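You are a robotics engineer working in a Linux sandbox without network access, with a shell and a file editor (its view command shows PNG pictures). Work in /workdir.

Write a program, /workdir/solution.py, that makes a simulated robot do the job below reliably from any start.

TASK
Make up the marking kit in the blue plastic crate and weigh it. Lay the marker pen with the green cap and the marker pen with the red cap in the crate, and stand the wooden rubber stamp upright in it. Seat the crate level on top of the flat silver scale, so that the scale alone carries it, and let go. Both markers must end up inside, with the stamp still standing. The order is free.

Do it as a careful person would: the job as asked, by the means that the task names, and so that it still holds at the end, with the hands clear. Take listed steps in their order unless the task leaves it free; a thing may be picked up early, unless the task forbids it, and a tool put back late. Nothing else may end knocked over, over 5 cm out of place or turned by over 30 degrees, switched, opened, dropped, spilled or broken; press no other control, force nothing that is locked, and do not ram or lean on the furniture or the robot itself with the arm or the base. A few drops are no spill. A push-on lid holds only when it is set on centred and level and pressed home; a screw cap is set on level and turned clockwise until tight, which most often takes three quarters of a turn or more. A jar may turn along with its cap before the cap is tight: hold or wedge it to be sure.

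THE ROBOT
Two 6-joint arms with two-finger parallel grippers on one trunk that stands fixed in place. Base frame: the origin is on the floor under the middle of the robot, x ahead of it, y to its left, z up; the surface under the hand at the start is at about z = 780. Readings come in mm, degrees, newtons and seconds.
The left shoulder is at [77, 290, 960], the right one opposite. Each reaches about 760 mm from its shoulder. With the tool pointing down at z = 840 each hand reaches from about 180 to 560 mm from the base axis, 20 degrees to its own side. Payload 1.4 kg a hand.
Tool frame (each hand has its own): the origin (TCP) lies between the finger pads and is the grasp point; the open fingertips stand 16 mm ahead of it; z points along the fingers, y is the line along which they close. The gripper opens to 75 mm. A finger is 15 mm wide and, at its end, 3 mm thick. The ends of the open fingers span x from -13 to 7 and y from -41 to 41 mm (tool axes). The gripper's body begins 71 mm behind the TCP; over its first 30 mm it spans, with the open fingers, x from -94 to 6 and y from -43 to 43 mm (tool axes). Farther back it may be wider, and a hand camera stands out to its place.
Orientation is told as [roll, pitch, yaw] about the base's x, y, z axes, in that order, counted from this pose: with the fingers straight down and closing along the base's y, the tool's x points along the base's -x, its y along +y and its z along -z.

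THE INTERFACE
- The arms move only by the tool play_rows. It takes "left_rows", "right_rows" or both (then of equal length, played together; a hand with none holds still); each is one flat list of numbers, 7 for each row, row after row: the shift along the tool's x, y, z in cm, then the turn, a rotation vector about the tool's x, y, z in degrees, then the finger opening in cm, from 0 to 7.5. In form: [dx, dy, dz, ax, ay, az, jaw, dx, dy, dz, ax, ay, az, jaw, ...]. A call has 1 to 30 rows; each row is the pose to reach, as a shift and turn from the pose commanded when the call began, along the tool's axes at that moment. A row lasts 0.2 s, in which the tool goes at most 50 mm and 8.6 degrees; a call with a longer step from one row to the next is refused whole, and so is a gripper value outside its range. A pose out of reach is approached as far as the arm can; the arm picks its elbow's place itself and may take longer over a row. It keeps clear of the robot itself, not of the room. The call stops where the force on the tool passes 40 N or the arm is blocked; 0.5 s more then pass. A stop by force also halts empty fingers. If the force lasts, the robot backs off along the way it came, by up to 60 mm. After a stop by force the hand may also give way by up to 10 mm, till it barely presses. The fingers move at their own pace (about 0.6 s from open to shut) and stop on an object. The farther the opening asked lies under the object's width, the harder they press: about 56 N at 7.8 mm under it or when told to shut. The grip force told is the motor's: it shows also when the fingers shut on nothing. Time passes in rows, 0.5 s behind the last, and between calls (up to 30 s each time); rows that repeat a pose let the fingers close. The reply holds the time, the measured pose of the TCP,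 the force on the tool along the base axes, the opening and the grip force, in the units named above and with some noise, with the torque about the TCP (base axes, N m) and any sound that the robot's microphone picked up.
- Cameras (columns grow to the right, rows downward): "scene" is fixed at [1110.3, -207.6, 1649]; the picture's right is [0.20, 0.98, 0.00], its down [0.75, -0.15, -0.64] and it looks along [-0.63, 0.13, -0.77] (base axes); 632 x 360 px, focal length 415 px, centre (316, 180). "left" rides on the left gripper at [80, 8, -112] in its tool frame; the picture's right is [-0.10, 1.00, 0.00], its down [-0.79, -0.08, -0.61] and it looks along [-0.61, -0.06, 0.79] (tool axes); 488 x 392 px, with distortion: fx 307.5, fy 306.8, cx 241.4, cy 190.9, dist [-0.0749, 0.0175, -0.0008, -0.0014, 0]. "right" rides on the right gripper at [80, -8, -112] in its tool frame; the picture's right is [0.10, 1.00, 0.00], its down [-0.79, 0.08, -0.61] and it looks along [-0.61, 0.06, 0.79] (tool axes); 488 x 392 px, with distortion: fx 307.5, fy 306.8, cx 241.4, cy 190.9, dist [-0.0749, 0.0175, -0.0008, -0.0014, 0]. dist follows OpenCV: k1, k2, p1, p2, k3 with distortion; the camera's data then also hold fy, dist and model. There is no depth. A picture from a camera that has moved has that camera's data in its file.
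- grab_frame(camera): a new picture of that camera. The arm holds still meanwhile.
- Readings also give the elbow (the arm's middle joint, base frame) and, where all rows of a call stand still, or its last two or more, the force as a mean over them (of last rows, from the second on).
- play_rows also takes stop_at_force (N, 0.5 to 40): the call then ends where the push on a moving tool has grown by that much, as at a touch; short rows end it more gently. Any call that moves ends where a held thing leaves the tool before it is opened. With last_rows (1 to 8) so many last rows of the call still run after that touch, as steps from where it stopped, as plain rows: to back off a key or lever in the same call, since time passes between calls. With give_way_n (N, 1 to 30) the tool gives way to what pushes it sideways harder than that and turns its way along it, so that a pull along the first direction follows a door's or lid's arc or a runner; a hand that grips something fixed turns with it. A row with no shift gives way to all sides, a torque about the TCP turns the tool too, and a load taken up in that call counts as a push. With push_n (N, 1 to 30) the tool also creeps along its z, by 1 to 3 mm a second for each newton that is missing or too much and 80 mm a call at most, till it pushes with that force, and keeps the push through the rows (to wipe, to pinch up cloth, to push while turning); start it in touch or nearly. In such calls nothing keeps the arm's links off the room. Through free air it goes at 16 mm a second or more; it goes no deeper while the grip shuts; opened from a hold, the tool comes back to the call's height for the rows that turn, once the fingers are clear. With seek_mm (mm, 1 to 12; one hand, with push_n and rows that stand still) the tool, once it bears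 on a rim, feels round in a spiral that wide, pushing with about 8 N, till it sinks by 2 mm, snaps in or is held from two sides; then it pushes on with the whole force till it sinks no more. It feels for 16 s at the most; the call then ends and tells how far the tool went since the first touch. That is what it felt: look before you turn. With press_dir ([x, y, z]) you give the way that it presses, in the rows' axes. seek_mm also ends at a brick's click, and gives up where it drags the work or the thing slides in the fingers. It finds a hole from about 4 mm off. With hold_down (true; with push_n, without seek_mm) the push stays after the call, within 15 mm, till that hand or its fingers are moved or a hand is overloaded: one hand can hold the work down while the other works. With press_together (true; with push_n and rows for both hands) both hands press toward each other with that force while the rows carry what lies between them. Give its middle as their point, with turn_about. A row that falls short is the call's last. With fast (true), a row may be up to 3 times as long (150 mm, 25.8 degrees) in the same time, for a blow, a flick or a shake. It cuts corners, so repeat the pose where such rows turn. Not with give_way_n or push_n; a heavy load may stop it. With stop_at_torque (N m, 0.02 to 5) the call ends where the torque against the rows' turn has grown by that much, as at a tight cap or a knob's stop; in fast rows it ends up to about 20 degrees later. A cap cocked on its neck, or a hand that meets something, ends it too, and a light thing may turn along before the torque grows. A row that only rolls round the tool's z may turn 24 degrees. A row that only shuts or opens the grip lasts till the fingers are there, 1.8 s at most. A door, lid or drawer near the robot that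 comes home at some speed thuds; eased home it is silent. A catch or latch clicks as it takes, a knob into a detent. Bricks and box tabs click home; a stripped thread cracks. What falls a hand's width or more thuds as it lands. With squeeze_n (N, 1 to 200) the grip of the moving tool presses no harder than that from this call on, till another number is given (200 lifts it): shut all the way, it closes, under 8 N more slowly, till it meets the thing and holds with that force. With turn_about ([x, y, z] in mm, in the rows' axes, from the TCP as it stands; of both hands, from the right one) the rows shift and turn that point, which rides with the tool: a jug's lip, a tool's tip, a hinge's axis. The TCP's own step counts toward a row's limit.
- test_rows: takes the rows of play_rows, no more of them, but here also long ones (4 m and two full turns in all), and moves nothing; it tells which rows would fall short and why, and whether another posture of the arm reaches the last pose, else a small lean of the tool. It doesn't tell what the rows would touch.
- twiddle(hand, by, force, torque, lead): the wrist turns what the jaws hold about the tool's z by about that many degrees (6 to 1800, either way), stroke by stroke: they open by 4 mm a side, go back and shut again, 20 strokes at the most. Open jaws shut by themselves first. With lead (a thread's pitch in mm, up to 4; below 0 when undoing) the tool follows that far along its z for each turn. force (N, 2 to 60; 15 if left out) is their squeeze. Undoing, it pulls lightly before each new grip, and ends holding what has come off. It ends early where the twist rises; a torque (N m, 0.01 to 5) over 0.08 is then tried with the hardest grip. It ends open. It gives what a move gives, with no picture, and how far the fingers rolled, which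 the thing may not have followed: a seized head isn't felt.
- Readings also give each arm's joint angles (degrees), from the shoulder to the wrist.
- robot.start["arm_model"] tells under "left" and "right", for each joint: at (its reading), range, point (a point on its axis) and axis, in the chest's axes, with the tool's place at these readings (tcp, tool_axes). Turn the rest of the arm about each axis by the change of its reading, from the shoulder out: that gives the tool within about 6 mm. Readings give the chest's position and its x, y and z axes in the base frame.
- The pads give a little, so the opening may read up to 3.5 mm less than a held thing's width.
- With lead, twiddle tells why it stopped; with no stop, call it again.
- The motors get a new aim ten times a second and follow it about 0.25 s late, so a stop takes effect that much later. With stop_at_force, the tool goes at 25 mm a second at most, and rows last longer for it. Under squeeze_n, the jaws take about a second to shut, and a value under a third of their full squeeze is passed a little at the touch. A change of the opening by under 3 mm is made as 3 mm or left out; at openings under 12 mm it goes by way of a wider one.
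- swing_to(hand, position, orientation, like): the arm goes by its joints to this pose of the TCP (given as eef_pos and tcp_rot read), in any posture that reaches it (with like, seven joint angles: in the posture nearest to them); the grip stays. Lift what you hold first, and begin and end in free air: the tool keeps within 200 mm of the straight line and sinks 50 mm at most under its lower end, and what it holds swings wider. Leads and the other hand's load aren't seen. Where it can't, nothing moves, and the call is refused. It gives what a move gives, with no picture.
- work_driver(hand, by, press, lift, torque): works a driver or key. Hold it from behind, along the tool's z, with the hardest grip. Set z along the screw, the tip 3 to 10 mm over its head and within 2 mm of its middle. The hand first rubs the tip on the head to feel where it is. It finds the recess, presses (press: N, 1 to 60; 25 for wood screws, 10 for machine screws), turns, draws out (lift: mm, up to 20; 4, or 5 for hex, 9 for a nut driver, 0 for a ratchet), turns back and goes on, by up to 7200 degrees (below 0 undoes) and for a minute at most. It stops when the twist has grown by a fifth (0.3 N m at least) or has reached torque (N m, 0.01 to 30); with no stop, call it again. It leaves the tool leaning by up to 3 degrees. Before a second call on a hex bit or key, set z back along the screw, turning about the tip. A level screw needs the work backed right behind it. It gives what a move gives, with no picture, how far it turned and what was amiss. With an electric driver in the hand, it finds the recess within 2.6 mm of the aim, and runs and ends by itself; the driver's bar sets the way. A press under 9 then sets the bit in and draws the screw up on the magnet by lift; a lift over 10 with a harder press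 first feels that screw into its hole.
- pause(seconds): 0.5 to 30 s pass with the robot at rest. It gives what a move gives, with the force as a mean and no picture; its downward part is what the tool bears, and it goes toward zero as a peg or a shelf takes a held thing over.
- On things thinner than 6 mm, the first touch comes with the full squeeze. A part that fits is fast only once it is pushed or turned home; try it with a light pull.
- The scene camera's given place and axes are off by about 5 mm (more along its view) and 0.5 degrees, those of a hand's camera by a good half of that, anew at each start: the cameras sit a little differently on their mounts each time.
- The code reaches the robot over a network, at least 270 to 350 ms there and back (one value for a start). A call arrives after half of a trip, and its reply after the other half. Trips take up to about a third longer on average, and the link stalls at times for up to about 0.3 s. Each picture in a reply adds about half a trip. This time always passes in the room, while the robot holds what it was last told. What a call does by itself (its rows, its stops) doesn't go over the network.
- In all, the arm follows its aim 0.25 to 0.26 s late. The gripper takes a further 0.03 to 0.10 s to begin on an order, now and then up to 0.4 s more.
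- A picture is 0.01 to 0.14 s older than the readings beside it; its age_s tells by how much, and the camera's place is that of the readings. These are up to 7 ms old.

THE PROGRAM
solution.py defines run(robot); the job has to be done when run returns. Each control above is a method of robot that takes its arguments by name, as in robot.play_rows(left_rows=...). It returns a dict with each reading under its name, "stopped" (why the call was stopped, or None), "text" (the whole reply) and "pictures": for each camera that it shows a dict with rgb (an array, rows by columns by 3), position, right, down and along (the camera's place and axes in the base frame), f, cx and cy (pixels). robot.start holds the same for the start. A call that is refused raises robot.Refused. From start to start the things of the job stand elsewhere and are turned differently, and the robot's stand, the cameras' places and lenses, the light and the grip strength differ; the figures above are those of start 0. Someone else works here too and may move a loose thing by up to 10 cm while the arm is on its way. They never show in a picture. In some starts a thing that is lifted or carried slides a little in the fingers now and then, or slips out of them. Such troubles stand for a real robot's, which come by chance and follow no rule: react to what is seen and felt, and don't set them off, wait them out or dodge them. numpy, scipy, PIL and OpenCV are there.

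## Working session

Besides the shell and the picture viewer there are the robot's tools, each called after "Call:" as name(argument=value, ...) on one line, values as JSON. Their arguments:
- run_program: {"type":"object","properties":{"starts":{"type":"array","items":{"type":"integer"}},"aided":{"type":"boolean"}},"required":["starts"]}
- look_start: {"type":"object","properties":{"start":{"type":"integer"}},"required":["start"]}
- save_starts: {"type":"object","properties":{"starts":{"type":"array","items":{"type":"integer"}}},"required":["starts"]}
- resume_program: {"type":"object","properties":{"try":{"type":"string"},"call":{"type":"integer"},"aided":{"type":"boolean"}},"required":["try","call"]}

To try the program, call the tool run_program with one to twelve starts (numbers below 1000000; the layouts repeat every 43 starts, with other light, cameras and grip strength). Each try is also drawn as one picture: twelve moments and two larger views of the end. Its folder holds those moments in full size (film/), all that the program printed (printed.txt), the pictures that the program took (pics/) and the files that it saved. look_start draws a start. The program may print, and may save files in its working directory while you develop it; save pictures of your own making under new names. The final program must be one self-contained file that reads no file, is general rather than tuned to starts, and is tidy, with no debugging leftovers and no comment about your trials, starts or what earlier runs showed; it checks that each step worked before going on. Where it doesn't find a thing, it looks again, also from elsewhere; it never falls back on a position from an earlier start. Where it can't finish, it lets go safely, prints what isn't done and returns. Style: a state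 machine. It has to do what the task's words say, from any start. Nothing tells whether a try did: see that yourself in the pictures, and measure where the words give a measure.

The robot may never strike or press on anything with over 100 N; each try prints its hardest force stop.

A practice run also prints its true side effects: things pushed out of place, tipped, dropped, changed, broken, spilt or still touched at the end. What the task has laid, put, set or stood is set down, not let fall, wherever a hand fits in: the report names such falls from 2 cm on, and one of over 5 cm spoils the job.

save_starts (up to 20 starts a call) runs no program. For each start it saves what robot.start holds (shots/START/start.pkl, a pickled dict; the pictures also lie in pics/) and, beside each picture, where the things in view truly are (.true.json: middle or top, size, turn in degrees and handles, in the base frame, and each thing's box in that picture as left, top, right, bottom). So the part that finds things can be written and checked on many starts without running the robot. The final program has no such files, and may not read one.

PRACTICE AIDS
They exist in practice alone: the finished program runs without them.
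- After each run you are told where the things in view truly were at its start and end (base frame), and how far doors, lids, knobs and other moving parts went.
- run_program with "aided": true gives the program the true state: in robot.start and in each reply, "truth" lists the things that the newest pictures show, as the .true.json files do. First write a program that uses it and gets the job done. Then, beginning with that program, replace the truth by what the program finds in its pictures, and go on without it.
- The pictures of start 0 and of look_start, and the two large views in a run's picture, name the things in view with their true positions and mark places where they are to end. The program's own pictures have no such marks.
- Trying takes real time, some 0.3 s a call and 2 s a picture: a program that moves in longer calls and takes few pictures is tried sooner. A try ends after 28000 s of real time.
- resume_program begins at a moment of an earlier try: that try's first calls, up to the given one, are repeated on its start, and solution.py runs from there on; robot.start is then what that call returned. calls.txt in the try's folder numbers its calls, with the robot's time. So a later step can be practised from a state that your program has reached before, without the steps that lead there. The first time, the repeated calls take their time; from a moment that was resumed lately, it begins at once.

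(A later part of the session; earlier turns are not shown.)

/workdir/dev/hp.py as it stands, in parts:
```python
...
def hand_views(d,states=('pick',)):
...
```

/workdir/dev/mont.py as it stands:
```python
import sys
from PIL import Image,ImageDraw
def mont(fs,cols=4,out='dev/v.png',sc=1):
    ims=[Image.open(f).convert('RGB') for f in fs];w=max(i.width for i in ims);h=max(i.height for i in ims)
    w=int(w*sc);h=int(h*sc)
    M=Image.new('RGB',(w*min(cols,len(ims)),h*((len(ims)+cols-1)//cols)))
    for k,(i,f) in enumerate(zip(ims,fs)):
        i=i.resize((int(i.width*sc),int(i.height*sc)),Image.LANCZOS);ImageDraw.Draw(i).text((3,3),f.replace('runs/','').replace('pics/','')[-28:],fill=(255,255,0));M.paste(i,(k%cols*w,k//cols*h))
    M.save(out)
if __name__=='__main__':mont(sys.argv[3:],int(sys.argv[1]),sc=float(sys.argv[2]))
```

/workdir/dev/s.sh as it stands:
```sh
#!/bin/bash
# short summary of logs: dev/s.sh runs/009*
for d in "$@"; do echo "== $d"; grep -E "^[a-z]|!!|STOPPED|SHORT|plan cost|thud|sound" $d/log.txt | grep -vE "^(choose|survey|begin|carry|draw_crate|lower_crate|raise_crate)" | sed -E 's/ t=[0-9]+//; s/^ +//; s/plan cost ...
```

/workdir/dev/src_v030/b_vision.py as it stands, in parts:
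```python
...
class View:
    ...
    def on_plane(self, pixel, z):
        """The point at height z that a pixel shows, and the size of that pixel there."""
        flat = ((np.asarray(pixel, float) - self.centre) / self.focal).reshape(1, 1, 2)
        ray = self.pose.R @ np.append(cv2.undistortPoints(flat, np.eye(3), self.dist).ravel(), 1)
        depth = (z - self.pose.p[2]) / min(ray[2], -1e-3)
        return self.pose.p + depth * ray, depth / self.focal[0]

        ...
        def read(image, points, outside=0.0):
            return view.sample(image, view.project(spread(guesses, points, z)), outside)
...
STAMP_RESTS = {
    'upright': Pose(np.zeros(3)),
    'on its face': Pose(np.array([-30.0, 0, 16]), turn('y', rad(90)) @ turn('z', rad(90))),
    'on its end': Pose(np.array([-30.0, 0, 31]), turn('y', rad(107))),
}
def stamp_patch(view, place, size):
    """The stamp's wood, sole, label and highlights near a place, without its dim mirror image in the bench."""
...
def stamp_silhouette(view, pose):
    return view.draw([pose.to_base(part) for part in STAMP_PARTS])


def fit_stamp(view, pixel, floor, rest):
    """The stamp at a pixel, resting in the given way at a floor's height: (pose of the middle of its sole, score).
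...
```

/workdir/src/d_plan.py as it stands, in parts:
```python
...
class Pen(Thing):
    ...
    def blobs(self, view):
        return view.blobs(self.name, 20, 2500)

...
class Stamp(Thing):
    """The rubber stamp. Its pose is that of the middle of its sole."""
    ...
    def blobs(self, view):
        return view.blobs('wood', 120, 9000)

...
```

```bash
cd /workdir; dev/s.sh runs/033_start246 | cut -c1-1600; grep -E "^[a-z]|spot stamp|plan cost|!!" runs/033_start246/log.txt | grep -vE "^(choose|survey|carry|draw|lower|raise)" | grep -E "stamp|plan cost|^pick|^rake|^grip|^set" | cut -c1-130 | head -90
```

```text
== runs/033_start246
grip_crate #6 ;pick #26 green;c 1.1 tilt 23  [418 -271 796] r sq40 roll 0;set_down #41 ;c 0.6 tilt 24 at [-20 -40 21];pick #51 stamp;c 6.0 tilt 10 RELAY [520 231 798] l sq40 roll -10;set_down #66 ;c 0.1 tilt 0 at [-94 270 0];pick #75 stamp;c 3.2 tilt 38  [454 277 795] l sq40 roll 0;pick #80 red;c 18.1 tilt 51 RELAY [738 277 792] l sq40 roll 28;!! Setback('the fingers did not get the red marker (0 mm)');recover #94 ;pick #100 stamp;c 22.0 tilt 43 RELAY [446 279 794] l sq20 roll 16;pick #103 stamp;c 3.2 tilt 38  [455 278 795] l sq40 roll 0;pick #108 stamp;c 21.9 tilt 43 RELAY [447 279 794] l sq20 roll 16;pick #111 stamp;c 3.2 tilt 38  [457 276 795] l sq40 roll 0;pick #116 stamp;c 22.1 tilt 43 RELAY [433 283 794] l sq20 roll 16;pick #119 stamp;c 3.2 tilt 38  [458 276 795] l sq40 roll 0;pick #124 stamp;c 21.9 tilt 43 RELAY [449 279 794] l sq20 roll 16;pick #127 stamp;c 3.2 tilt 38  [455 277 795] l sq40 roll 0;pick #132 stamp;c 21.9 tilt 43 RELAY [449 279 794] l sq20 roll 16;pick #135 stamp;c 3.2 tilt 38  [458 276 795] l sq40 roll 0;pick #140 stamp;c 21.9 tilt 43 RELAY [450 278 794] l sq20 roll 16;pick #143 stamp;c 3.2 tilt 38  [457 276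 795] l sq40 roll 0;pick #148 stamp;c 22.1 tilt 49 RELAY [434 283 793] l sq20 roll 8;pick #151 stamp;c 3.2 tilt 38  [461 274 795] l sq40 roll 0;pick #156 red;c 27.5 tilt 54 RELAY [745 285 792] l sq40 roll 28;pick #162 red;c 25.2 tilt 54 RELAY [760 283 784] l sq40 roll 28;set_down #178 ;c 2.3 tilt 49 at [-94 360 9];pick #187 red;c 5.7 tilt 45  [444 3

   spot stamp 0.85 [521 231 780] yaw 31 up 1.0 err [-4 3] -2 | true [525 228 819] tilt 0
grip_crate #6 t=11 
   spot stamp 0.84 [521 232 780] yaw 28 up 1.0 err [-4 4] -5 | true [525 228 819] tilt 0
pick #26 t=52 green
   plan cost 1.1 tilt 23 into=True tool [418 -271 796] r sq40 roll 0
set_down #41 t=92 
   plan cost 0.6 tilt 24 at [-20 -40 21]
   spot stamp 0.85 [522 231 780] yaw 31 up 1.0 err [-3 3] -2 | true [525 228 819] tilt 0
pick #51 t=111 stamp
   plan cost 6.0 tilt 10 into=False tool [520 231 798] l sq40 roll -10
   spot stamp 0.96 [522 227 780] yaw 33 up 1.0 err [-3 -1] 0 | true [525 228 819] tilt 0
   spot stamp 0.96 [523 226 780] yaw 33 up 1.0 err [-2 -2] -0 | true [525 228 819] tilt 0
set_down #66 t=157 
   plan cost 0.1 tilt 0 at [-94 270 0]
   spot stamp 0.96 [460 275 780] yaw 164 up 1.0 err [-3 2] 0 | true [463 273 819] tilt 0
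   spot stamp 0.62 [483 267 811] yaw -18 up -0.3 err [-15 6] -2 | true [463 273 819] tilt 0
pick #75 t=173 stamp
   plan cost 3.2 tilt 38 into=True tool [454 277 795] l sq40 roll 0
   spot stamp 0.95 [459 275 780] yaw 166 up 1.0 err [-4 2] 2 | true [463 273 819] tilt 0
   spot stamp 0.74 [499 263 811] yaw -16 up -0.3 err [-0 0] 0 | true [463 273 819] tilt 0
pick #80 t=196 red
   plan cost 18.1 tilt 51 into=False tool [738 277 792] l sq40 roll 28
   spot stamp 0.62 [477 270 811] yaw -17 up -0.3 err [-21 8] -1 | true [463 273 819] tilt 0
pick #100 t=255 stamp
   plan cost 22.0 tilt 43 into=False tool [446 279 794] l sq20 roll 16
   spot stamp 0.93 [461 276 780] yaw -15 up 1.0 err [-2 3] 1 | true [463 273 819] tilt 0
pick #103 t=277 stamp
   plan cost 3.2 tilt 38 into=True tool [455 278 795] l sq40 roll 0
   spot stamp 0.95 [461 276 780] yaw 165 up 1.0 err [-2 3] 1 | true [463 273 819] tilt 0
   spot stamp 0.83 [499 263 811] yaw -17 up -0.3 err [1 0] -1 | true [463 273 819] tilt 0
pick #108 t=294 stamp
   plan cost 21.9 tilt 43 into=False tool [447 279 794] l sq20 roll 16
   spot stamp 0.93 [463 275 780] yaw -14 up 1.0 err [-0 2] 2 | true [463 273 819] tilt 0
pick #111 t=311 stamp
   plan cost 3.2 tilt 38 into=True tool [457 276 795] l sq40 roll 0
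   spot stamp 0.95 [460 276 780] yaw 165 up 1.0 err [-3 3] 1 | true [463 273 819] tilt 0
   spot stamp 0.83 [486 267 811] yaw -16 up -0.3 err [-13 4] -0 | true [463 273 819] tilt 0
pick #116 t=329 stamp
   plan cost 22.1 tilt 43 into=False tool [433 283 794] l sq20 roll 16
   spot stamp 0.92 [464 275 780] yaw -14 up 1.0 err [1 2] 2 | true [463 273 819] tilt 0
pick #119 t=346 stamp
   plan cost 3.2 tilt 38 into=True tool [458 276 795] l sq40 roll 0
   spot stamp 0.95 [461 276 780] yaw 165 up 1.0 err [-2 3] 1 | true [463 273 819] tilt 0
   spot stamp 0.72 [502 262 811] yaw -17 up -0.3 err [3 -0] -1 | true [463 273 819] tilt 0
pick #124 t=364 stamp
   plan cost 21.9 tilt 43 into=False tool [449 279 794] l sq20 roll 16
   spot stamp 0.93 [460 275 780] yaw 164 up 1.0 err [-3 2] 0 | true [463 273 819] tilt 0
pick #127 t=382 stamp
   plan cost 3.2 tilt 38 into=True tool [455 277 795] l sq40 roll 0
   spot stamp 0.95 [460 276 780] yaw 165 up 1.0 err [-3 3] 1 | true [463 273 819] tilt 0
   spot stamp 0.83 [501 262 811] yaw -18 up -0.3 err [3 -0] -2 | true [463 273 819] tilt 0
pick #132 t=399 stamp
   plan cost 21.9 tilt 43 into=False tool [449 279 794] l sq20 roll 16
   spot stamp 0.92 [464 274 780] yaw -15 up 1.0 err [1 1] 1 | true [463 273 819] tilt 0
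pick #135 t=417 stamp
   plan cost 3.2 tilt 38 into=True tool [458 276 795] l sq40 roll 0
   spot stamp 0.95 [460 276 780] yaw 165 up 1.0 err [-3 3] 1 | true [463 273 819] tilt 0
   spot stamp 0.83 [502 261 811] yaw -17 up -0.3 err [4 -1] -1 | true [463 273 819] tilt 0
pick #140 t=434 stamp
   plan cost 21.9 tilt 43 into=False tool [450 278 794] l sq20 roll 16
   spot stamp 0.93 [463 275 780] yaw -15 up 1.0 err [-0 2] 1 | true [463 273 819] tilt 0
pick #143 t=453 stamp
   plan cost 3.2 tilt 38 into=True tool [457 276 795] l sq40 roll 0
   spot stamp 0.94 [460 276 780] yaw 166 up 1.0 err [-3 3] 2 | true [463 273 819] tilt 0
   spot stamp 0.83 [487 266 811] yaw -17 up -0.3 err [-12 4] -1 | true [463 273 819] tilt 0
pick #148 t=471 stamp
   plan cost 22.1 tilt 49 into=False tool [434 283 793] l sq20 roll 8
   spot stamp 0.87 [467 272 780] yaw -16 up 1.0 err [4 -1] 0 | true [463 273 819] tilt 0
pick #151 t=489 stamp
   plan cost 3.2 tilt 38 into=True tool [461 274 795] l sq40 roll 0
   spot stamp 0.94 [459 275 780] yaw 165 up 1.0 err [-4 2] 1 | true [463 273 819] tilt 0
   spot stamp 0.83 [486 267 811] yaw -16 up -0.3 err [-13 4] 0 | true [463 273 819] tilt 0
pick #156 t=508 red
   plan cost 27.5 tilt 54 into=False tool [745 285 792] l sq40 roll 28
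pick #162 t=531 red
   plan cost 25.2 tilt 54 into=False tool [760 283 784] l sq40 roll 28
set_down #178 t=572 
   plan cost 2.3 tilt 49 at [-94 360 9]
   spot stamp 0.62 [479 269 811] yaw -19 up -0.3 err [-19 8] -3 | true [463 273 819] tilt 0
pick #187 t=587 red
   plan cost 5.7 tilt 45 into=True tool [444 369 782] l sq40 roll 7
rake #192 t=606 red
   spot stamp 0.62 [481 268 811] yaw -19 up -0.3 err [-17 7] -3 | true [463 273 819] tilt 0
pick #204 t=646 red
   plan cost 2.0 tilt 24 into=True tool [468 360 795] l sq40 roll -7
set_down #219 t=683 
   plan cost 1.2 tilt 23 at [-100 -40 21]
   spot stamp 0.62 [483 267 811] yaw -19 up -0.3 err [-15 6] -3 | true [463 273 819] tilt 0
grip_crate #228 t=700 
   spot stamp 0.62 [479 270 811] yaw -15 up -0.3 err [-20 6] 1 | true [463 273 819] tilt 0
```

View /workdir/runs/033_start246/film.png

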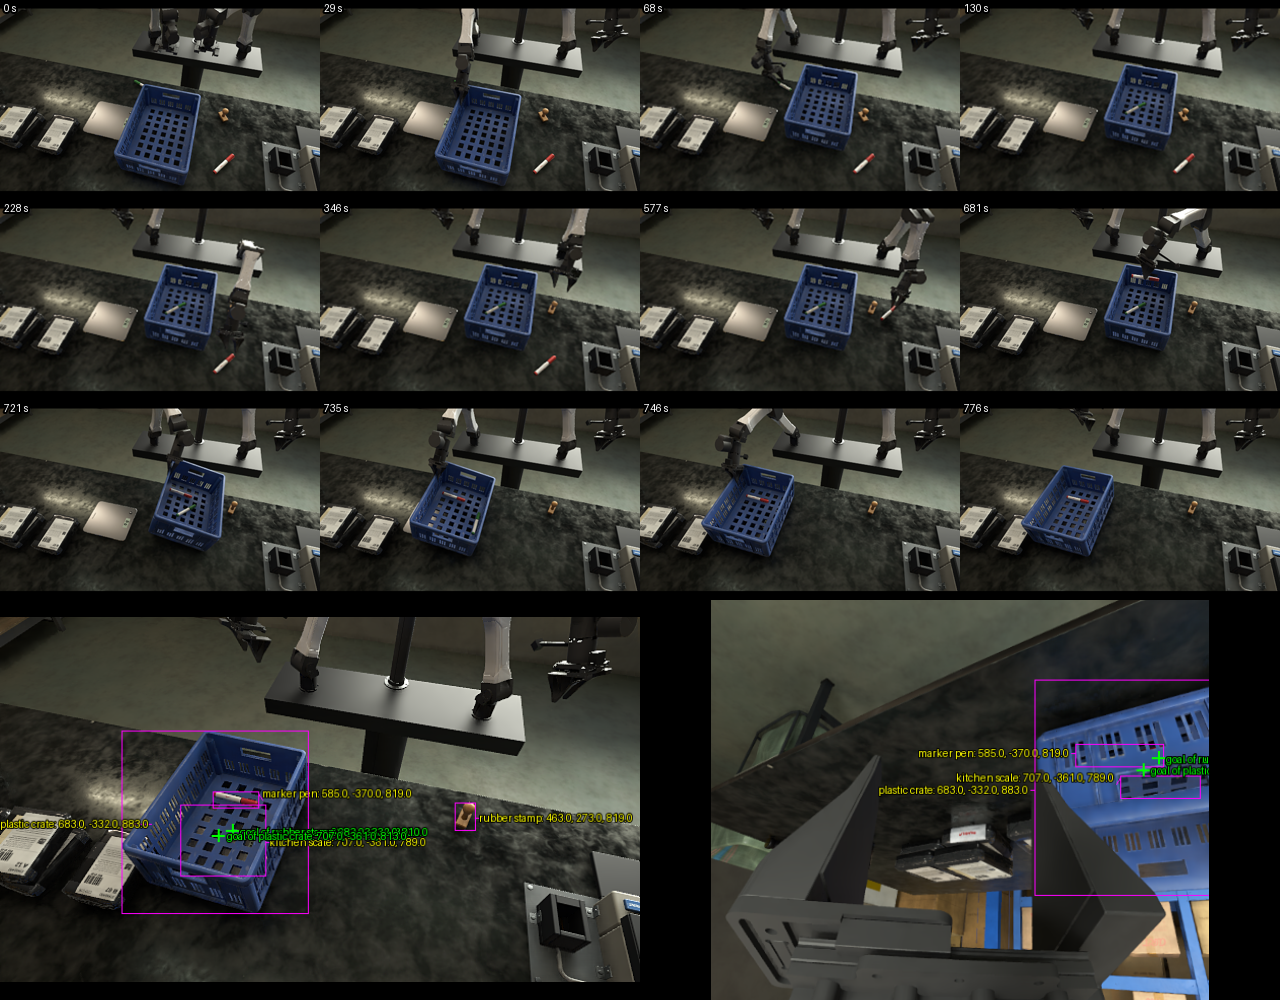

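```bash
cd /workdir; awk '/^pick #103/,/^pick #108/' runs/033_start246/log.txt | cut -c1-140; cat dev/pics.py; sed -n '/^STAMP_RESTS/,$p' src/b_vision.py | head -5; grep -n "^def \|^class \|^[A-Z_]* =" src/b_vision.py
```

```text
pick #103 t=277 stamp
   plan cost 3.2 tilt 38 into=True tool [455 278 795] l sq40 roll 0
   #104 l n=2 at [377 295 873] off [1 1 2] [-0 -0 0] F [-0 1 2] w 75.1
   #105 l n=7 at [392 294 878] off [-2 0 -1] [0 -0 -0] F [-3 -1 -0] w 75.1
   #106 pic left
   spot stamp 0.95 [461 276 780] yaw 165 up 1.0 err [-2 3] 1 | true [463 273 819] tilt 0
   #107 l n=4 at [413 288 848] off [-5 -0 -1] [0 1 -0] F [-4 1 1] w 75.1
      nudge miss [-3.0 -0.4 -0.2]
   #108 pic left
   spot stamp 0.83 [499 263 811] yaw -17 up -0.3 err [1 0] -1 | true [463 273 819] tilt 0
choose #108 t=294 
choose_thing #108 t=294 
pick #108 t=294 stamp
# dev/pics.py run call1 call2 ... -> montage of pictures taken at those call numbers
import sys,glob,os,re,subprocess
d=sys.argv[1];files=sorted(f for f in glob.glob(d+'/pics/*.png') if not os.path.basename(f).startswith('000'))
nums=[int(m[1]) for m in re.finditer(r'#(\d+) pic',open(d+'/log.txt').read())]
sel=[files[nums.index(int(a))] for a in sys.argv[3:]]
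subprocess.run(['python3','dev/mont.py',sys.argv[2],'1']+sel);print(sel)
STAMP_RESTS = {
    'upright': Pose(np.zeros(3)),
    'on its face': Pose(np.array([-30.0, 0, 16]), turn('y', rad(90)) @ turn('z', rad(90))),
    'on its end': Pose(np.array([-30.0, 0, 31]), turn('y', rad(107))),
}
4:def ramp(value, low, high):
8:class View:
93:def in_work_area(place):
97:def narrow_down(score, best, spans, rounds=5, count=5):
108:def spread(guesses, points, z):
113:def simplex(cost, first, steps, effort=300):
121:def overlap(view, mask, drawn):
129:SCALE_TOP = at_height(outline(SCALE_HALF, 16, 8)[0], SCALE_HEIGHT)
130:CRATE_HULL = np.vstack([at_height(outline(CRATE_HALF - inset, 14, 400)[0], z) for inset, z in ((3, 2), (0, 168))])
133:def crate_patch(view):
146:def crate_pose(stand, scale=None):
162:def resting_lean(stand, scale):
167:def fit_crate(view, scale, lean, guess=None):
187:def fit_plate(view, half, z, middle, reach, clear_of, bright=False):
234:PEN_CAP = grid(np.linspace(22, 63, 6), [-5, 0, 5], [0])
235:PEN_TAIL = grid([-64], [-4, 0, 4], [0])
236:PEN_BARREL = grid(np.linspace(-54, 12, 7), [-4, 4], [0])
237:PEN_FLANKS = grid(np.linspace(-54, 12, 7), [-16, 16], [0])
238:PEN_AROUND = np.vstack([grid(np.linspace(22, 63, 5), [-15, 15], [0]), grid([-73, 73], [-4, 0, 4], [0]), PEN_BARREL])
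241:def fit_pen(view, pixel, colour, floor):
262:def ball(radius, z):
267:def ring(radius, z):
272:PEN_PARTS = [np.vstack([ring(radius, first), ring(radius, last)])[:, ::-1]
276:def refit_pen(view, guess, colour):
311:STAMP_PARTS = [grid([-29.5, 29.5], [-15, 15], [2.5, 17]), np.vstack([ring(9.5, 17), ring(7.4, 32)]),
313:STAMP_RESTS = {
320:def stamp_patch(view, place, size):
339:def stamp_silhouette(view, pose):
343:def fit_stamp(view, pixel, floor, rest):
```

```bash
cd /workdir; cat src/b_vision.py
```

```text
# ---------------------------------------------------------------- seeing

def ramp(value, low, high):
    return np.clip((value - low) / (high - low), 0, 1)


class View:
    """One picture, with its camera and a map (0 to 1) for each colour of interest."""

    def __init__(self, picture):
        axes = np.array([picture['right'], picture['down'], picture['along']], float).T
        self.pose = Pose(np.array(picture['position'], float), axes)
        self.focal = np.array([picture['f'], picture.get('fy', picture['f'])], float)
        self.centre = np.array([picture['cx'], picture['cy']], float)
        self.dist = np.array(picture.get('dist', np.zeros(5)), float)
        rgb = cv2.GaussianBlur(np.asarray(picture['rgb'], np.float32), (0, 0), 0.6)
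        level = np.log(rgb + 12)
        chroma = level - level[..., 1:2]
        bluish = chroma[..., 2] - chroma[..., 0] > 0.25
        greyish = (np.abs(chroma).max(-1) < 0.35) & ~bluish & (rgb.max(-1) < 245) & (rgb.max(-1) > 20)
        if greyish.any():
            level -= np.median(chroma[greyish], 0)
        r, g, b = np.moveaxis(level, -1, 0)
        hue = (r - g) / np.maximum(r - b, 0.05)
        self.light, self.peak, self.warmth = level.min(-1), level.max(-1), r - b
        self.colour = {
            'blue': ramp(np.minimum(b - g, 0.6 * (b - r)), 0.1, 0.3),
            'green': ramp(g - np.maximum(r, b), 0.12, 0.34),
            'red': ramp(r - g, 0.25, 0.6) * ramp(hue, 0.62, 0.8),
            'wood': ramp(r - b, 0.2, 0.5) * ramp(hue, 0.8, 0.62) * ramp(hue, 0.1, 0.25),
        }
        self.hidden = np.zeros(r.shape, np.uint8)

    def project(self, points):
        local = self.pose.to_local(points)
        depth = np.maximum(local[..., 2], 1.0)
        x, y = np.clip(local[..., 0] / depth, -2, 2), np.clip(local[..., 1] / depth, -2, 2)
        k1, k2, p1, p2, k3 = self.dist
        r2 = x * x + y * y
        gain = 1 + r2 * (k1 + r2 * (k2 + r2 * k3))
        bent = [x * gain + 2 * p1 * x * y + p2 * (r2 + 2 * x * x), y * gain + p1 * (r2 + 2 * y * y) + 2 * p2 * x * y]
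        return np.stack(bent, -1) * self.focal + self.centre

    def on_plane(self, pixel, z):
        """The point at height z that a pixel shows, and the size of that pixel there."""
        flat = ((np.asarray(pixel, float) - self.centre) / self.focal).reshape(1, 1, 2)
        ray = self.pose.R @ np.append(cv2.undistortPoints(flat, np.eye(3), self.dist).ravel(), 1)
        depth = (z - self.pose.p[2]) / min(ray[2], -1e-3)
        return self.pose.p + depth * ray, depth / self.focal[0]

    def sample(self, image, pixels, outside=0.0):
        return ndimage.map_coordinates(image, [pixels[..., 1], pixels[..., 0]], order=1, cval=outside)

    def draw(self, parts):
        """The silhouette of convex parts, each given by its corner points."""
        mask = np.zeros(self.light.shape, np.uint8)
        for part in parts:
            hull = cv2.convexHull(np.round(self.project(part) * 16).astype(np.int32))
            cv2.fillConvexPoly(mask, hull, 1, shift=4)
        return mask

    def hide(self, centres, radii):
        """Mark what lies behind these balls as unseen."""
        depths = self.pose.to_local(centres)[:, 2]
        for pixel, radius, depth in zip(self.project(centres), radii, depths):
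            if depth > 1.5 * radius:
                cv2.circle(self.hidden, tuple(int(v) for v in pixel), int(radius * self.focal[0] / depth) + 3, 1, -1)

    def screened(self, walls, place):
        """This picture, with those of the crate's walls that stand before a place marked as unseen."""
        corners = grid([-1, 1], [-1, 1], [-1, 1])
        between = [wall.pose.to_base(corners * (wall.half + 8)) for wall in walls
                   if wall.pose.to_local([self.pose.p, place])[:, wall.half.argmin()].prod() < 0]
        view = copy.copy(self)
        blue = cv2.dilate((self.colour['blue'] > 0.3).astype(np.uint8), np.ones((3, 3)))
        view.hidden = self.hidden | (self.draw(between) & blue)
        return view

    def blobs(self, colour, least, most):
        """The middles of a colour's patches in the work area, with an area between two bounds; largest first."""
        mask = cv2.morphologyEx((self.colour[colour] > 0.5).astype(np.uint8), cv2.MORPH_CLOSE, np.ones((5, 5)))
        _, _, stats, middles = cv2.connectedComponentsWithStats(mask)
        found = []
        for pixels, middle in zip(stats[1:, cv2.CC_STAT_AREA], middles[1:]):
            place, size = self.on_plane(middle, TABLE + 30)
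            steep = unit(self.pose.p - place)[2] > np.sin(LEAST_DIP)
            if pixels >= 4 and least < pixels * size ** 2 < most and steep and in_work_area(place):
                found.append((pixels * size ** 2, middle))
        return [middle for _, middle in sorted(found, key=lambda blob: -blob[0])]


def in_work_area(place):
    return 170 < place[0] < 1050 and abs(place[1]) < 640


def narrow_down(score, best, spans, rounds=5, count=5):
    """Climb a score, which takes a stack of guesses, on ever finer grids."""
    steps = grid(*[np.linspace(-1, 1, count)] * len(best))
    spans, value = np.array(spans, float), 0.0
    for _ in range(rounds):
        guesses = best + steps * spans
        values = score(guesses)
        best, value, spans = guesses[values.argmax()], float(values.max()), spans * 0.5
    return best, value


def spread(guesses, points, z):
    """Model points set at each guess of (x, y, yaw)."""
    return points @ np.swapaxes(turn('z', guesses[:, 2]), 1, 2) + at_height(guesses[:, None, :2], z)


def simplex(cost, first, steps, effort=300):
    first = np.array(first, float)
    corners = np.vstack([first, first + np.diag(steps)])
    options = dict(initial_simplex=corners, maxfev=effort, xatol=0.2, fatol=1e-4)
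    result = optimize.minimize(cost, first, method='Nelder-Mead', options=options)
    return result.x, float(result.fun)


def overlap(view, mask, drawn):
    """Shared part of a mask and a model's silhouette over their union, with unseen pixels left out."""
    seen = 1 - view.hidden
    drawn = drawn & seen
    shared = cv2.countNonZero(drawn & mask)
    return shared / max(cv2.countNonZero(drawn | (mask & seen)), 1)


SCALE_TOP = at_height(outline(SCALE_HALF, 16, 8)[0], SCALE_HEIGHT)
CRATE_HULL = np.vstack([at_height(outline(CRATE_HALF - inset, 14, 400)[0], z) for inset, z in ((3, 2), (0, 168))])


def crate_patch(view):
    """The largest blue patch of the work area and those near it, which an arm may have cut off; holes are filled in."""
    mask = cv2.morphologyEx((view.colour['blue'] > 0.6).astype(np.uint8), cv2.MORPH_CLOSE, np.ones((3, 3)))
    mask = cv2.morphologyEx(ndimage.binary_fill_holes(mask).astype(np.uint8), cv2.MORPH_OPEN, np.ones((7, 7)))
    _, labels, stats, middles = cv2.connectedComponentsWithStats(mask)
    places, sizes = zip(*(view.on_plane(middle, TABLE + CRATE_HEIGHT / 2) for middle in middles))
    for label in np.argsort(-stats[1:, cv2.CC_STAT_AREA]) + 1:
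        if in_work_area(places[label]) and stats[label, cv2.CC_STAT_AREA] * sizes[label] ** 2 > 20000:
            near = np.linalg.norm(np.array(places) - places[label], axis=1) < 330
            return mask & near[labels], places[label]
    return None, None


def crate_pose(stand, scale=None):
    """The middle of the underside for a stand (x, y, yaw, lean); a lean raises the right side.

    The crate is as low as the table and the scale let it be.
    """
    x, y, yaw, lean = stand
    pose = Pose(np.array([x, y, 0.0]), turn('z', yaw) @ turn('x', -lean))
    height = TABLE + abs(np.sin(lean)) * (CRATE_HALF[1] - 5)
    if scale is not None:
        below = pose.to_local(scale.to_base(SCALE_TOP) - UP * (TABLE + SCALE_HEIGHT))
        covered = (np.abs(below[:, :2]) < CRATE_HALF - 15).all(-1)
        if covered.any():
            height = max(height, TABLE + SCALE_HEIGHT + below[covered, 2].max())
    return pose.shifted(UP * height)


def resting_lean(stand, scale):
    """The lean that the crate takes by itself."""
    return min(rad(np.arange(0, 12, 0.5)), key=lambda lean: crate_pose([*stand[:3], lean], scale).p[2])


def fit_crate(view, scale, lean, guess=None):
    """The stand (x, y, yaw, lean) of a crate with a known lean, from its silhouette, or None."""
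    mask, place = crate_patch(view)
    if mask is None:
        return None

    def stand(v):
        return np.array([v[0], v[1], wrap(rad(v[2]), np.pi), lean])

    def cost(v):
        return -overlap(view, mask, view.draw([crate_pose(stand(v), scale).to_base(CRATE_HULL)]))

    firsts = sorted(([*place[:2], yaw] for yaw in range(-90, 90, 15)), key=cost)[:2]
    if guess is not None:
        firsts[1] = [*guess[:2], np.degrees(guess[2])]
    best, _ = min((simplex(cost, first, [15, 15, 4]) for first in firsts), key=lambda fit: fit[1])
    best, value = simplex(cost, best, [5, 5, 1.5])
    return stand(best) if -value > 0.85 else None


def fit_plate(view, half, z, middle, reach, clear_of, bright=False):
    """The rounded rectangle at height z, near a middle and clear of a box, whose edges show best: (pose, score)."""
    cell = 3.0
    count = int((reach + np.linalg.norm(half) + 15) / cell)
    steps = np.arange(-count, count + 1) * cell
    places = at_height(grid(steps, steps).reshape(len(steps), -1, 2) + middle[:2], z)
    pixels = view.project(places)
    blocked = cv2.dilate(np.maximum(view.hidden, view.colour['blue'] > 0.6).astype(np.uint8), np.ones((5, 5)))
    seen = cv2.erode((view.sample(blocked, pixels, 1) == 0).astype(np.float32), np.ones((5, 5)))
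    grain = view.on_plane(view.project(at_height(middle[:2], z)), z)[1]
    light = view.sample(cv2.GaussianBlur(view.light, (0, 0), max(0.3, 0.4 * cell / grain)), pixels)
    light = cv2.GaussianBlur(light, (0, 0), 0.8)
    slope_x, slope_y = np.gradient(light)
    points, normals = outline(half, 16, cell)
    size = 2 * int(np.linalg.norm(half) / cell + 2) + 1
    inside = (np.abs(steps)[:, None] <= reach) & (np.abs(steps) <= reach) & (clear_of.distance(places) > 0.7 * half[1])

    def gather(image, offsets):
        kernel = np.zeros((size, size), np.float32)
        np.add.at(kernel, tuple(np.round(offsets / cell).astype(int).T + size // 2), 1 / len(offsets))
        return cv2.filter2D(image.astype(np.float32), -1, kernel, borderType=cv2.BORDER_CONSTANT)

    def firm(slope):
        return slope / (np.abs(slope) + 0.04)

    face = grid(np.arange(14 - half[0], half[0] - 14, 6), np.arange(14 - half[1], half[1] - 14, 6))
    roughness = firm(np.hypot(slope_x, slope_y)) * seen
    best = (None, -1.0)
    for yaw in rad(np.arange(-90, 90, 2.5)):
        spin = turn('z', yaw)[:2, :2]
        total = 0
        for axis in (0, 1):
            across, along = spin[:, axis], spin[:, 1 - axis]
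            edge = firm(slope_x * across[0] + slope_y * across[1])
            clutter = np.abs(firm(slope_x * along[0] + slope_y * along[1]))
            for sign in (1, -1):
                side = points[normals[:, axis] * sign > 0.9] @ spin.T
                total = total + gather(((-sign * edge if bright else np.abs(edge)) - 0.7 * clutter) * seen, side) / 4
        score = total / (gather(seen, points @ spin.T) + 0.25) * 1.25
        if not bright:
            score = score - 0.4 * gather(roughness, face @ spin.T) / (gather(seen, face @ spin.T) + 0.01)
        row, column = np.unravel_index(np.where(inside, score, -1).argmax(), score.shape)
        if score[row, column] > best[1]:
            best = (Pose.flat(middle[0] + steps[row], middle[1] + steps[column], TABLE, yaw), float(score[row, column]))
    return best


PEN_CAP = grid(np.linspace(22, 63, 6), [-5, 0, 5], [0])
PEN_TAIL = grid([-64], [-4, 0, 4], [0])
PEN_BARREL = grid(np.linspace(-54, 12, 7), [-4, 4], [0])
PEN_FLANKS = grid(np.linspace(-54, 12, 7), [-16, 16], [0])
PEN_AROUND = np.vstack([grid(np.linspace(22, 63, 5), [-15, 15], [0]), grid([-73, 73], [-4, 0, 4], [0]), PEN_BARREL])


def fit_pen(view, pixel, colour, floor):
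    """The pen whose cap or tail shows at a pixel, lying at a floor's height: (pose with x toward the cap, score)."""
    z = floor + PEN_RADIUS
    tint = view.colour[colour]

    def score(guesses):
        def read(image, points, outside=0.0):
            return view.sample(image, view.project(spread(guesses, points, z)), outside)
        flanks = read(view.light, PEN_FLANKS, 9.0)
        contrast = ramp(read(view.light, PEN_BARREL) - flanks, 0, 0.9).mean(-1)
        return (read(tint, PEN_CAP).mean(-1) + 0.35 * read(tint, PEN_TAIL).mean(-1) + 0.65 * contrast
                - 1.2 * read(tint, PEN_AROUND).mean(-1)) / 2

    place = view.on_plane(pixel, z)[0]
    along, yaw = grid([-63, -52, -42, -32, -22, 64], rad(np.arange(0, 360, 5))).T
    guesses = np.stack([place[0] + along * np.cos(yaw), place[1] + along * np.sin(yaw), yaw], -1)
    fits = [narrow_down(score, first, [8, 8, rad(7)]) for first in guesses[np.argsort(-score(guesses))[:3]]]
    (x, y, heading), value = max(fits, key=lambda fit: fit[1])
    return Pose.flat(x, y, z, heading), value


def ball(radius, z):
    lift, around = rad(grid(np.arange(-75, 90, 25), np.arange(0, 360, 24))).T
    return radius * np.stack([np.cos(lift) * np.cos(around), np.cos(lift) * np.sin(around), np.sin(lift)], -1) + z * UP


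def ring(radius, z):
    around = rad(np.arange(0, 360, 24))
    return at_height(radius * np.stack([np.cos(around), np.sin(around)], -1), z)


PEN_PARTS = [np.vstack([ring(radius, first), ring(radius, last)])[:, ::-1]
             for first, last, radius in ((-PEN_HALF, -60.5, 8.0), (-60.5, 17.5, 8.0), (17.5, PEN_HALF, 8.8))]


def refit_pen(view, guess, colour):
    """A better pose for a pen seen from near by, from the silhouettes of its tail, barrel and cap.

    Its size in the picture helps to tell its distance, which the camera's height alone tells badly at a slant.
    """
    near = (view.draw([guess.to_base(part * [1, 2, 2]) for part in PEN_PARTS]) > view.hidden)
    tinted = near & (view.colour[colour] > 0.5)
    if tinted.sum() < 30:
        return guess
    ground, white = np.exp(np.percentile(view.light[near], [30, 92]))
    tint = view.colour[colour] * (0.45 + 0.55 * ramp(view.peak - np.percentile(view.peak[tinted], 80), -0.9, -0.5))
    barrel = ramp(np.exp(view.light), 0.85 * ground + 0.15 * white, 0.45 * ground + 0.55 * white) * (1 - tint)
    fits = [((2 * shown - 1) * (1 - view.hidden) / near.sum()).astype(np.float32) for shown in (tint, barrel, tint)]
    ray = unit(guess.p - view.pose.p)

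    def pose(v):
        return (guess @ Pose.flat(v[0], v[1], 0, rad(v[2]))).shifted(v[3] * ray)

    def cost(v):
        pen, covered = pose(v), np.zeros_like(view.hidden)
        total = 0.004 * (v[3] * ray[2] / 10) ** 2
        eye = np.clip(pen.to_local(view.pose.p)[0], -61, 18)
        for i in np.argsort(np.abs(eye - np.array([-61, np.clip(eye, -60, 17), 18]))):
            drawn = view.draw([pen.to_base(PEN_PARTS[i])]) & ~covered
            total -= cv2.mean(fits[i], drawn)[0] * cv2.countNonZero(drawn)
            covered |= drawn
        return total

    yaws = (0, 180) if abs(ray @ guess.R[:, 0]) > 0.6 else (0,)
    firsts = [min(grid(np.arange(-45, 46, 15), [0], [yaw], [-20, 0, 20]), key=cost) for yaw in yaws]
    fit, _ = min((simplex(cost, first, [10, 3, 4, 12], 120) for first in firsts), key=lambda fit: fit[1])
    fit, _ = simplex(cost, fit, [5, 1.5, 2, 8])
    return pose(fit) if abs(fit[3] * ray[2]) < 35 else guess


STAMP_PARTS = [grid([-29.5, 29.5], [-15, 15], [2.5, 17]), np.vstack([ring(9.5, 17), ring(7.4, 32)]),
               np.vstack([ring(7.4, 32), ring(8, 41)]), np.vstack([ring(8, 41), ball(16.3, KNOB_HEIGHT - 1)])]
STAMP_RESTS = {
    'upright': Pose(np.zeros(3)),
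    'on its face': Pose(np.array([-30.0, 0, 16]), turn('y', rad(90)) @ turn('z', rad(90))),
    'on its end': Pose(np.array([-30.0, 0, 31]), turn('y', rad(107))),
}


def stamp_patch(view, place, size):
    """The stamp's wood, sole, label and highlights near a place, without its dim mirror image in the bench."""
    near = view.draw([place + ball(70, 0)]) > 0
    wood = near & (view.colour['wood'] > 0.5)
    if not wood.any():
        return wood.astype(np.uint8)
    light, warmth = view.light - np.median(view.light[wood]), view.warmth / np.median(view.warmth[wood])
    sole = near & (view.colour['wood'] + view.colour['red'] > 0.5) & (warmth < 1.3)
    warm = (warmth > 0.5) & np.where(wood, light > -0.7, sole & (light > -1.1))
    labels, _ = ndimage.label(warm)
    areas = np.bincount(labels.ravel(), (warm & wood).ravel())
    mask = (areas[labels] > 0.15 * areas.max()).astype(np.uint8)
    if mask.any():
        hull = cv2.fillConvexPoly(np.zeros_like(mask), cv2.convexHull(cv2.findNonZero(mask)), 1)
        mask |= hull & (light > 0) & (view.colour['blue'] < 0.3)
    kernel = cv2.getStructuringElement(cv2.MORPH_ELLIPSE, (2 * int(4 / size) + 1,) * 2)
    return ndimage.binary_fill_holes(cv2.morphologyEx(mask, cv2.MORPH_CLOSE, kernel)).astype(np.uint8)


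def stamp_silhouette(view, pose):
    return view.draw([pose.to_base(part) for part in STAMP_PARTS])


def fit_stamp(view, pixel, floor, rest):
    """The stamp at a pixel, resting in the given way at a floor's height: (pose of the middle of its sole, score).

    Its size in the picture helps to tell its distance, which the camera's height alone tells badly at a slant.
    """
    place, size = view.on_plane(pixel, floor + (35 if rest == 'upright' else 16))
    mask, ray = stamp_patch(view, place, size), unit(place - view.pose.p)

    def pose(v):
        return Pose.flat(place[0] + v[0], place[1] + v[1], floor, rad(v[2])).shifted(v[3] * ray) @ STAMP_RESTS[rest]

    def cost(v):
        return 0.02 * (v[3] * ray[2] / 10) ** 2 - overlap(view, mask, stamp_silhouette(view, pose(v)))

    yaws = range(0, 180 if rest == 'upright' else 360, 30)
    firsts = sorted((min(grid([-12, 0, 12], [-12, 0, 12], [yaw], [0]), key=cost) for yaw in yaws), key=cost)[:4]
    fit, _ = min((simplex(cost, first, [6, 6, 15, 15], 60) for first in firsts), key=lambda fit: fit[1])
    fit, value = simplex(cost, fit, [3, 3, 8, 10])
    drawn = stamp_silhouette(view, pose(fit))
    in_sight = (drawn & ~view.hidden).sum() / max(drawn.sum(), 1)
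    return pose(fit).shifted(-fit[3] * ray[2] * UP), -value * ramp(in_sight, 0.1, 0.6)
```

```bash
cd /workdir; python3 dev/pics.py runs/033_start246 3 106 108 74; cat dev/hp.py | head -30; cat dev/ts.py | head -50
```

```text
import glob,re,os
exec(open('dev/vis0.py').read())
for f in 'a_head b_vision c_motion d_plan'.split():exec(open(f'src/{f}.py').read())
def hand_views(d,states=('pick',)):
    files=sorted(f for f in glob.glob(d+'/pics/*.png') if not os.path.basename(f).startswith('000'))
    k=-1;state='';w=75;out=[];lines=open(d+'/log.txt').read().split('\n')
    for n,l in enumerate(lines):
        if re.match('[a-z]',l):state=l
        m=re.search(r' w ([\d.]+)$',l)
        if m:w=float(m[1])
        if ' pic ' in l:k+=1
        m=re.match(r'   spot (\w+) ([\d.]+).*true \[(.*)\] tilt (\S+)',l)
        if m and state.split()[0] in states and 'scene' not in files[k]:
            side='left' if 'left' in files[k] else 'right';v=View(pic(files[k]))
            ax=np.array([[-.1*SIDES[side],1,0],[-.79,-.08*SIDES[side],-.61],[-.61,-.06*SIDES[side],.79]]).T
            tool=v.pose@Pose(np.array([80,8*SIDES[side],-112.]),Rotation.from_matrix(ax).as_matrix()).inverse()
            finger=np.vstack([grid([-9,8],[-1.5,5],[17]),grid([-45,6],[-1.5,30],[-60])])+[0,w/2,0]
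            v.hidden=v.draw([tool.to_base(p) for p in [finger,finger*[1,-1,1],grid([-95,6],[-68,68],[-59,-110])]])
            end=[x for x in lines[n:n+9] if re.search(r'n=4 at .* w (1\d|2\d|3[0-5])',x)]
            out.append(dict(file=files[k],view=v,tool=tool,name=m[1],true=np.array(m[3].split(),float),state=state,tilt=m[4],end=re.search(r'at \S+ \S+ (\d+)\] off \S+ \S+ (\S+)\].* w (.*)',end[0]).groups() if end else ''))
    return out
exec(open('dev/hp.py').read())
import sys,time
V=pickle.load(open('dev/views.pkl','rb'))
W=float(sys.argv[1]);S=eval(sys.argv[2])
def fit2(view, pixel, floor, rest):
    place, size = view.on_plane(pixel, floor + (35 if rest == 'upright' else 16))
    mask, ray = stamp_patch(view, place, size), unit(place - view.pose.p)
    def pose(v):
        return Pose.flat(place[0] + v[0], place[1] + v[1], floor, rad(v[2])).shifted(v[3] * ray) @ STAMP_RESTS[rest]
    def cost(v):
        return W * (v[3] * ray[2] / 10) ** 2 - overlap(view, mask, stamp_silhouette(view, pose(v)))
    firsts = [min(grid([-12, 0, 12], [-12, 0, 12], [yaw], S), key=cost) for yaw in range(0, 180 if rest == 'upright' else 360, 30)]
    fit, _ = min((simplex(cost, first, [6, 6, 15, 15], 60) for first in sorted(firsts, key=cost)[:4]), key=lambda fit: fit[1])
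    fit, value = simplex(cost, fit, [3, 3, 8, 10])
    return pose(fit),-value
rows=[];prev=None;t0=time.time()
for h in V:
    if h['name']!='stamp' or h['tilt']!='0' or h['state']!='pick':prev=None;continue
    v=View(pic(h['file']));v.hidden=h['hidden'];floor=h['true'][2]-39
    b=v.blobs('wood',120,9000)
    if not b:prev=None;continue
    px=min(b,key=lambda p:np.linalg.norm(v.on_plane(p,floor+35)[0]-h['true']))
    q,s=fit2(v,px,floor,'upright');ang=np.degrees(np.arccos(-unit(h['true']-v.pose.p)[2]));cur=(h,q,q.p[2]-floor)
    if prev and 20<np.linalg.norm(prev[0]['tool'][0]-h['tool'][0])<80 and prev[0]['file'][:16]==h['file'][:16] and np.linalg.norm(prev[0]['true']-h['true'])<3:
        rows.append((ang,np.linalg.norm((q.p-prev[1].p)[:2]),np.linalg.norm((q.p-h['true'])[:2]),np.linalg.norm((prev[1].p-h['true'])[:2]),prev[2],cur[2],100*s));prev=None
    else:prev=cur
R=np.array(rows);np.set_printoptions(precision=1,suppress=True,linewidth=150);print(sys.argv[1:],round(time.time()-t0))
for a,b in((0,50),(50,65),(65,90)):
    m=R[(R[:,0]>=a)&(R[:,0]<b)];print(a,len(m),'mean',m.mean(0)[1:],'max',m.max(0)[1:4],'sd dz',m[:,5].std().round(1),'diff',(m[:,4]-m[:,5]).std().round(1),'minscore',m[:,6].min().round())Traceback (most recent call last):
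  File "/workdir/dev/pics.py", line 5, in <module>
    sel=[files[nums.index(int(a))] for a in sys.argv[3:]]
               ~~~~~~~~~~^^^^^^^^
ValueError: 74 is not in list
```

View /workdir/dev/v.png

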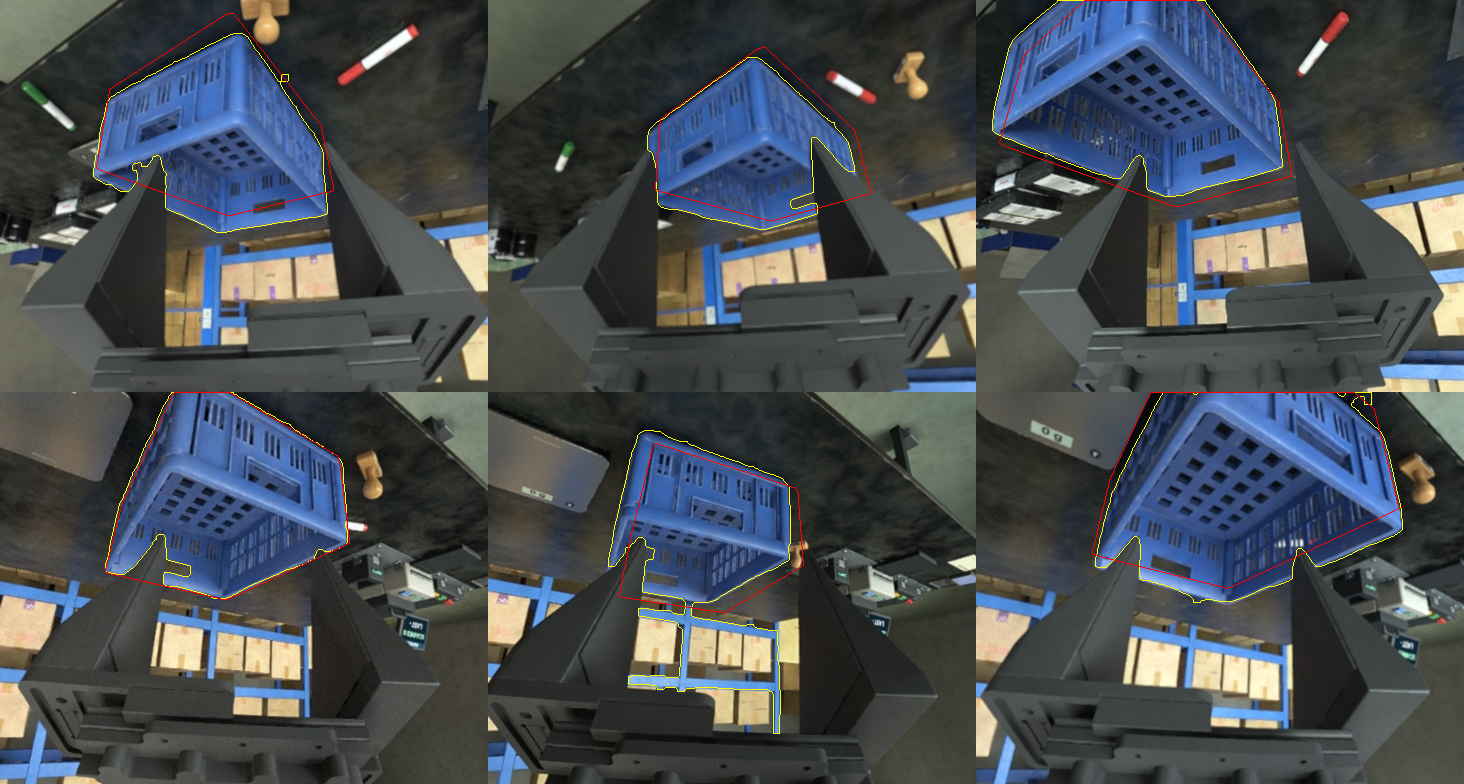

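```bash
cd /workdir; cat > dev/t13.py <<'P'
exec(open('dev/hp.py').read())
import sys
H=[h for h in hand_views('runs/033_start246') if h['name']=='stamp']
tiles=[]
for h in H[2:4]+H[5:7]:
    v=h['view'];st=Stamp('stamp');px=st.blobs(v)[0]
    im=cv2.imread(h['file'])
    place,size=v.on_plane(px,815);m=stamp_patch(v,place,size)
    o=[]
    for rest,col in zip(STAMP_RESTS,((0,255,0),(0,0,255),(255,0,255))):
        q,s=fit_stamp(v,px,780,rest);o.append('%s %.2f %s'%(rest,s,np.round(q.p)))
        if rest!='on its face':
            c,_=cv2.findContours(stamp_silhouette(v,q),cv2.RETR_EXTERNAL,cv2.CHAIN_APPROX_NONE);cv2.drawContours(im,c,-1,col,1)
    c,_=cv2.findContours(m,cv2.RETR_EXTERNAL,cv2.CHAIN_APPROX_NONE);cv2.drawContours(im,c,-1,(0,255,255),1)
    x,y=px.astype(int);im=cv2.copyMakeBorder(im,100,100,100,100,0)
    raw=cv2.copyMakeBorder(cv2.imread(h['file']),100,100,100,100,0)
    tiles.append(np.vstack([cv2.resize(a[y:y+200,x+40:x+160],None,fx=2,fy=2) for a in (raw,im)]));print(h['file'],len(st.blobs(v)),o)
cv2.imwrite('dev/v.png',np.hstack(tiles))
P
python3 dev/t13.py
```

```text
runs/033_start246/pics/097_left.png 1 ['upright 0.95 [459. 275. 780.]', 'on its face 0.49 [484. 256. 796.]', 'on its end 0.87 [486. 266. 811.]']
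runs/033_start246/pics/099_left.png 1 ['upright 0.58 [441. 282. 780.]', 'on its face 0.38 [502. 273. 796.]', 'on its end 0.74 [499. 263. 811.]']
runs/033_start246/pics/131_left.png 1 ['upright 0.95 [461. 276. 780.]', 'on its face 0.48 [486. 260. 796.]', 'on its end 0.87 [488. 268. 811.]']
runs/033_start246/pics/133_left.png 1 ['upright 0.65 [461. 274. 780.]', 'on its face 0.43 [497. 252. 796.]', 'on its end 0.83 [499. 263. 811.]']
```

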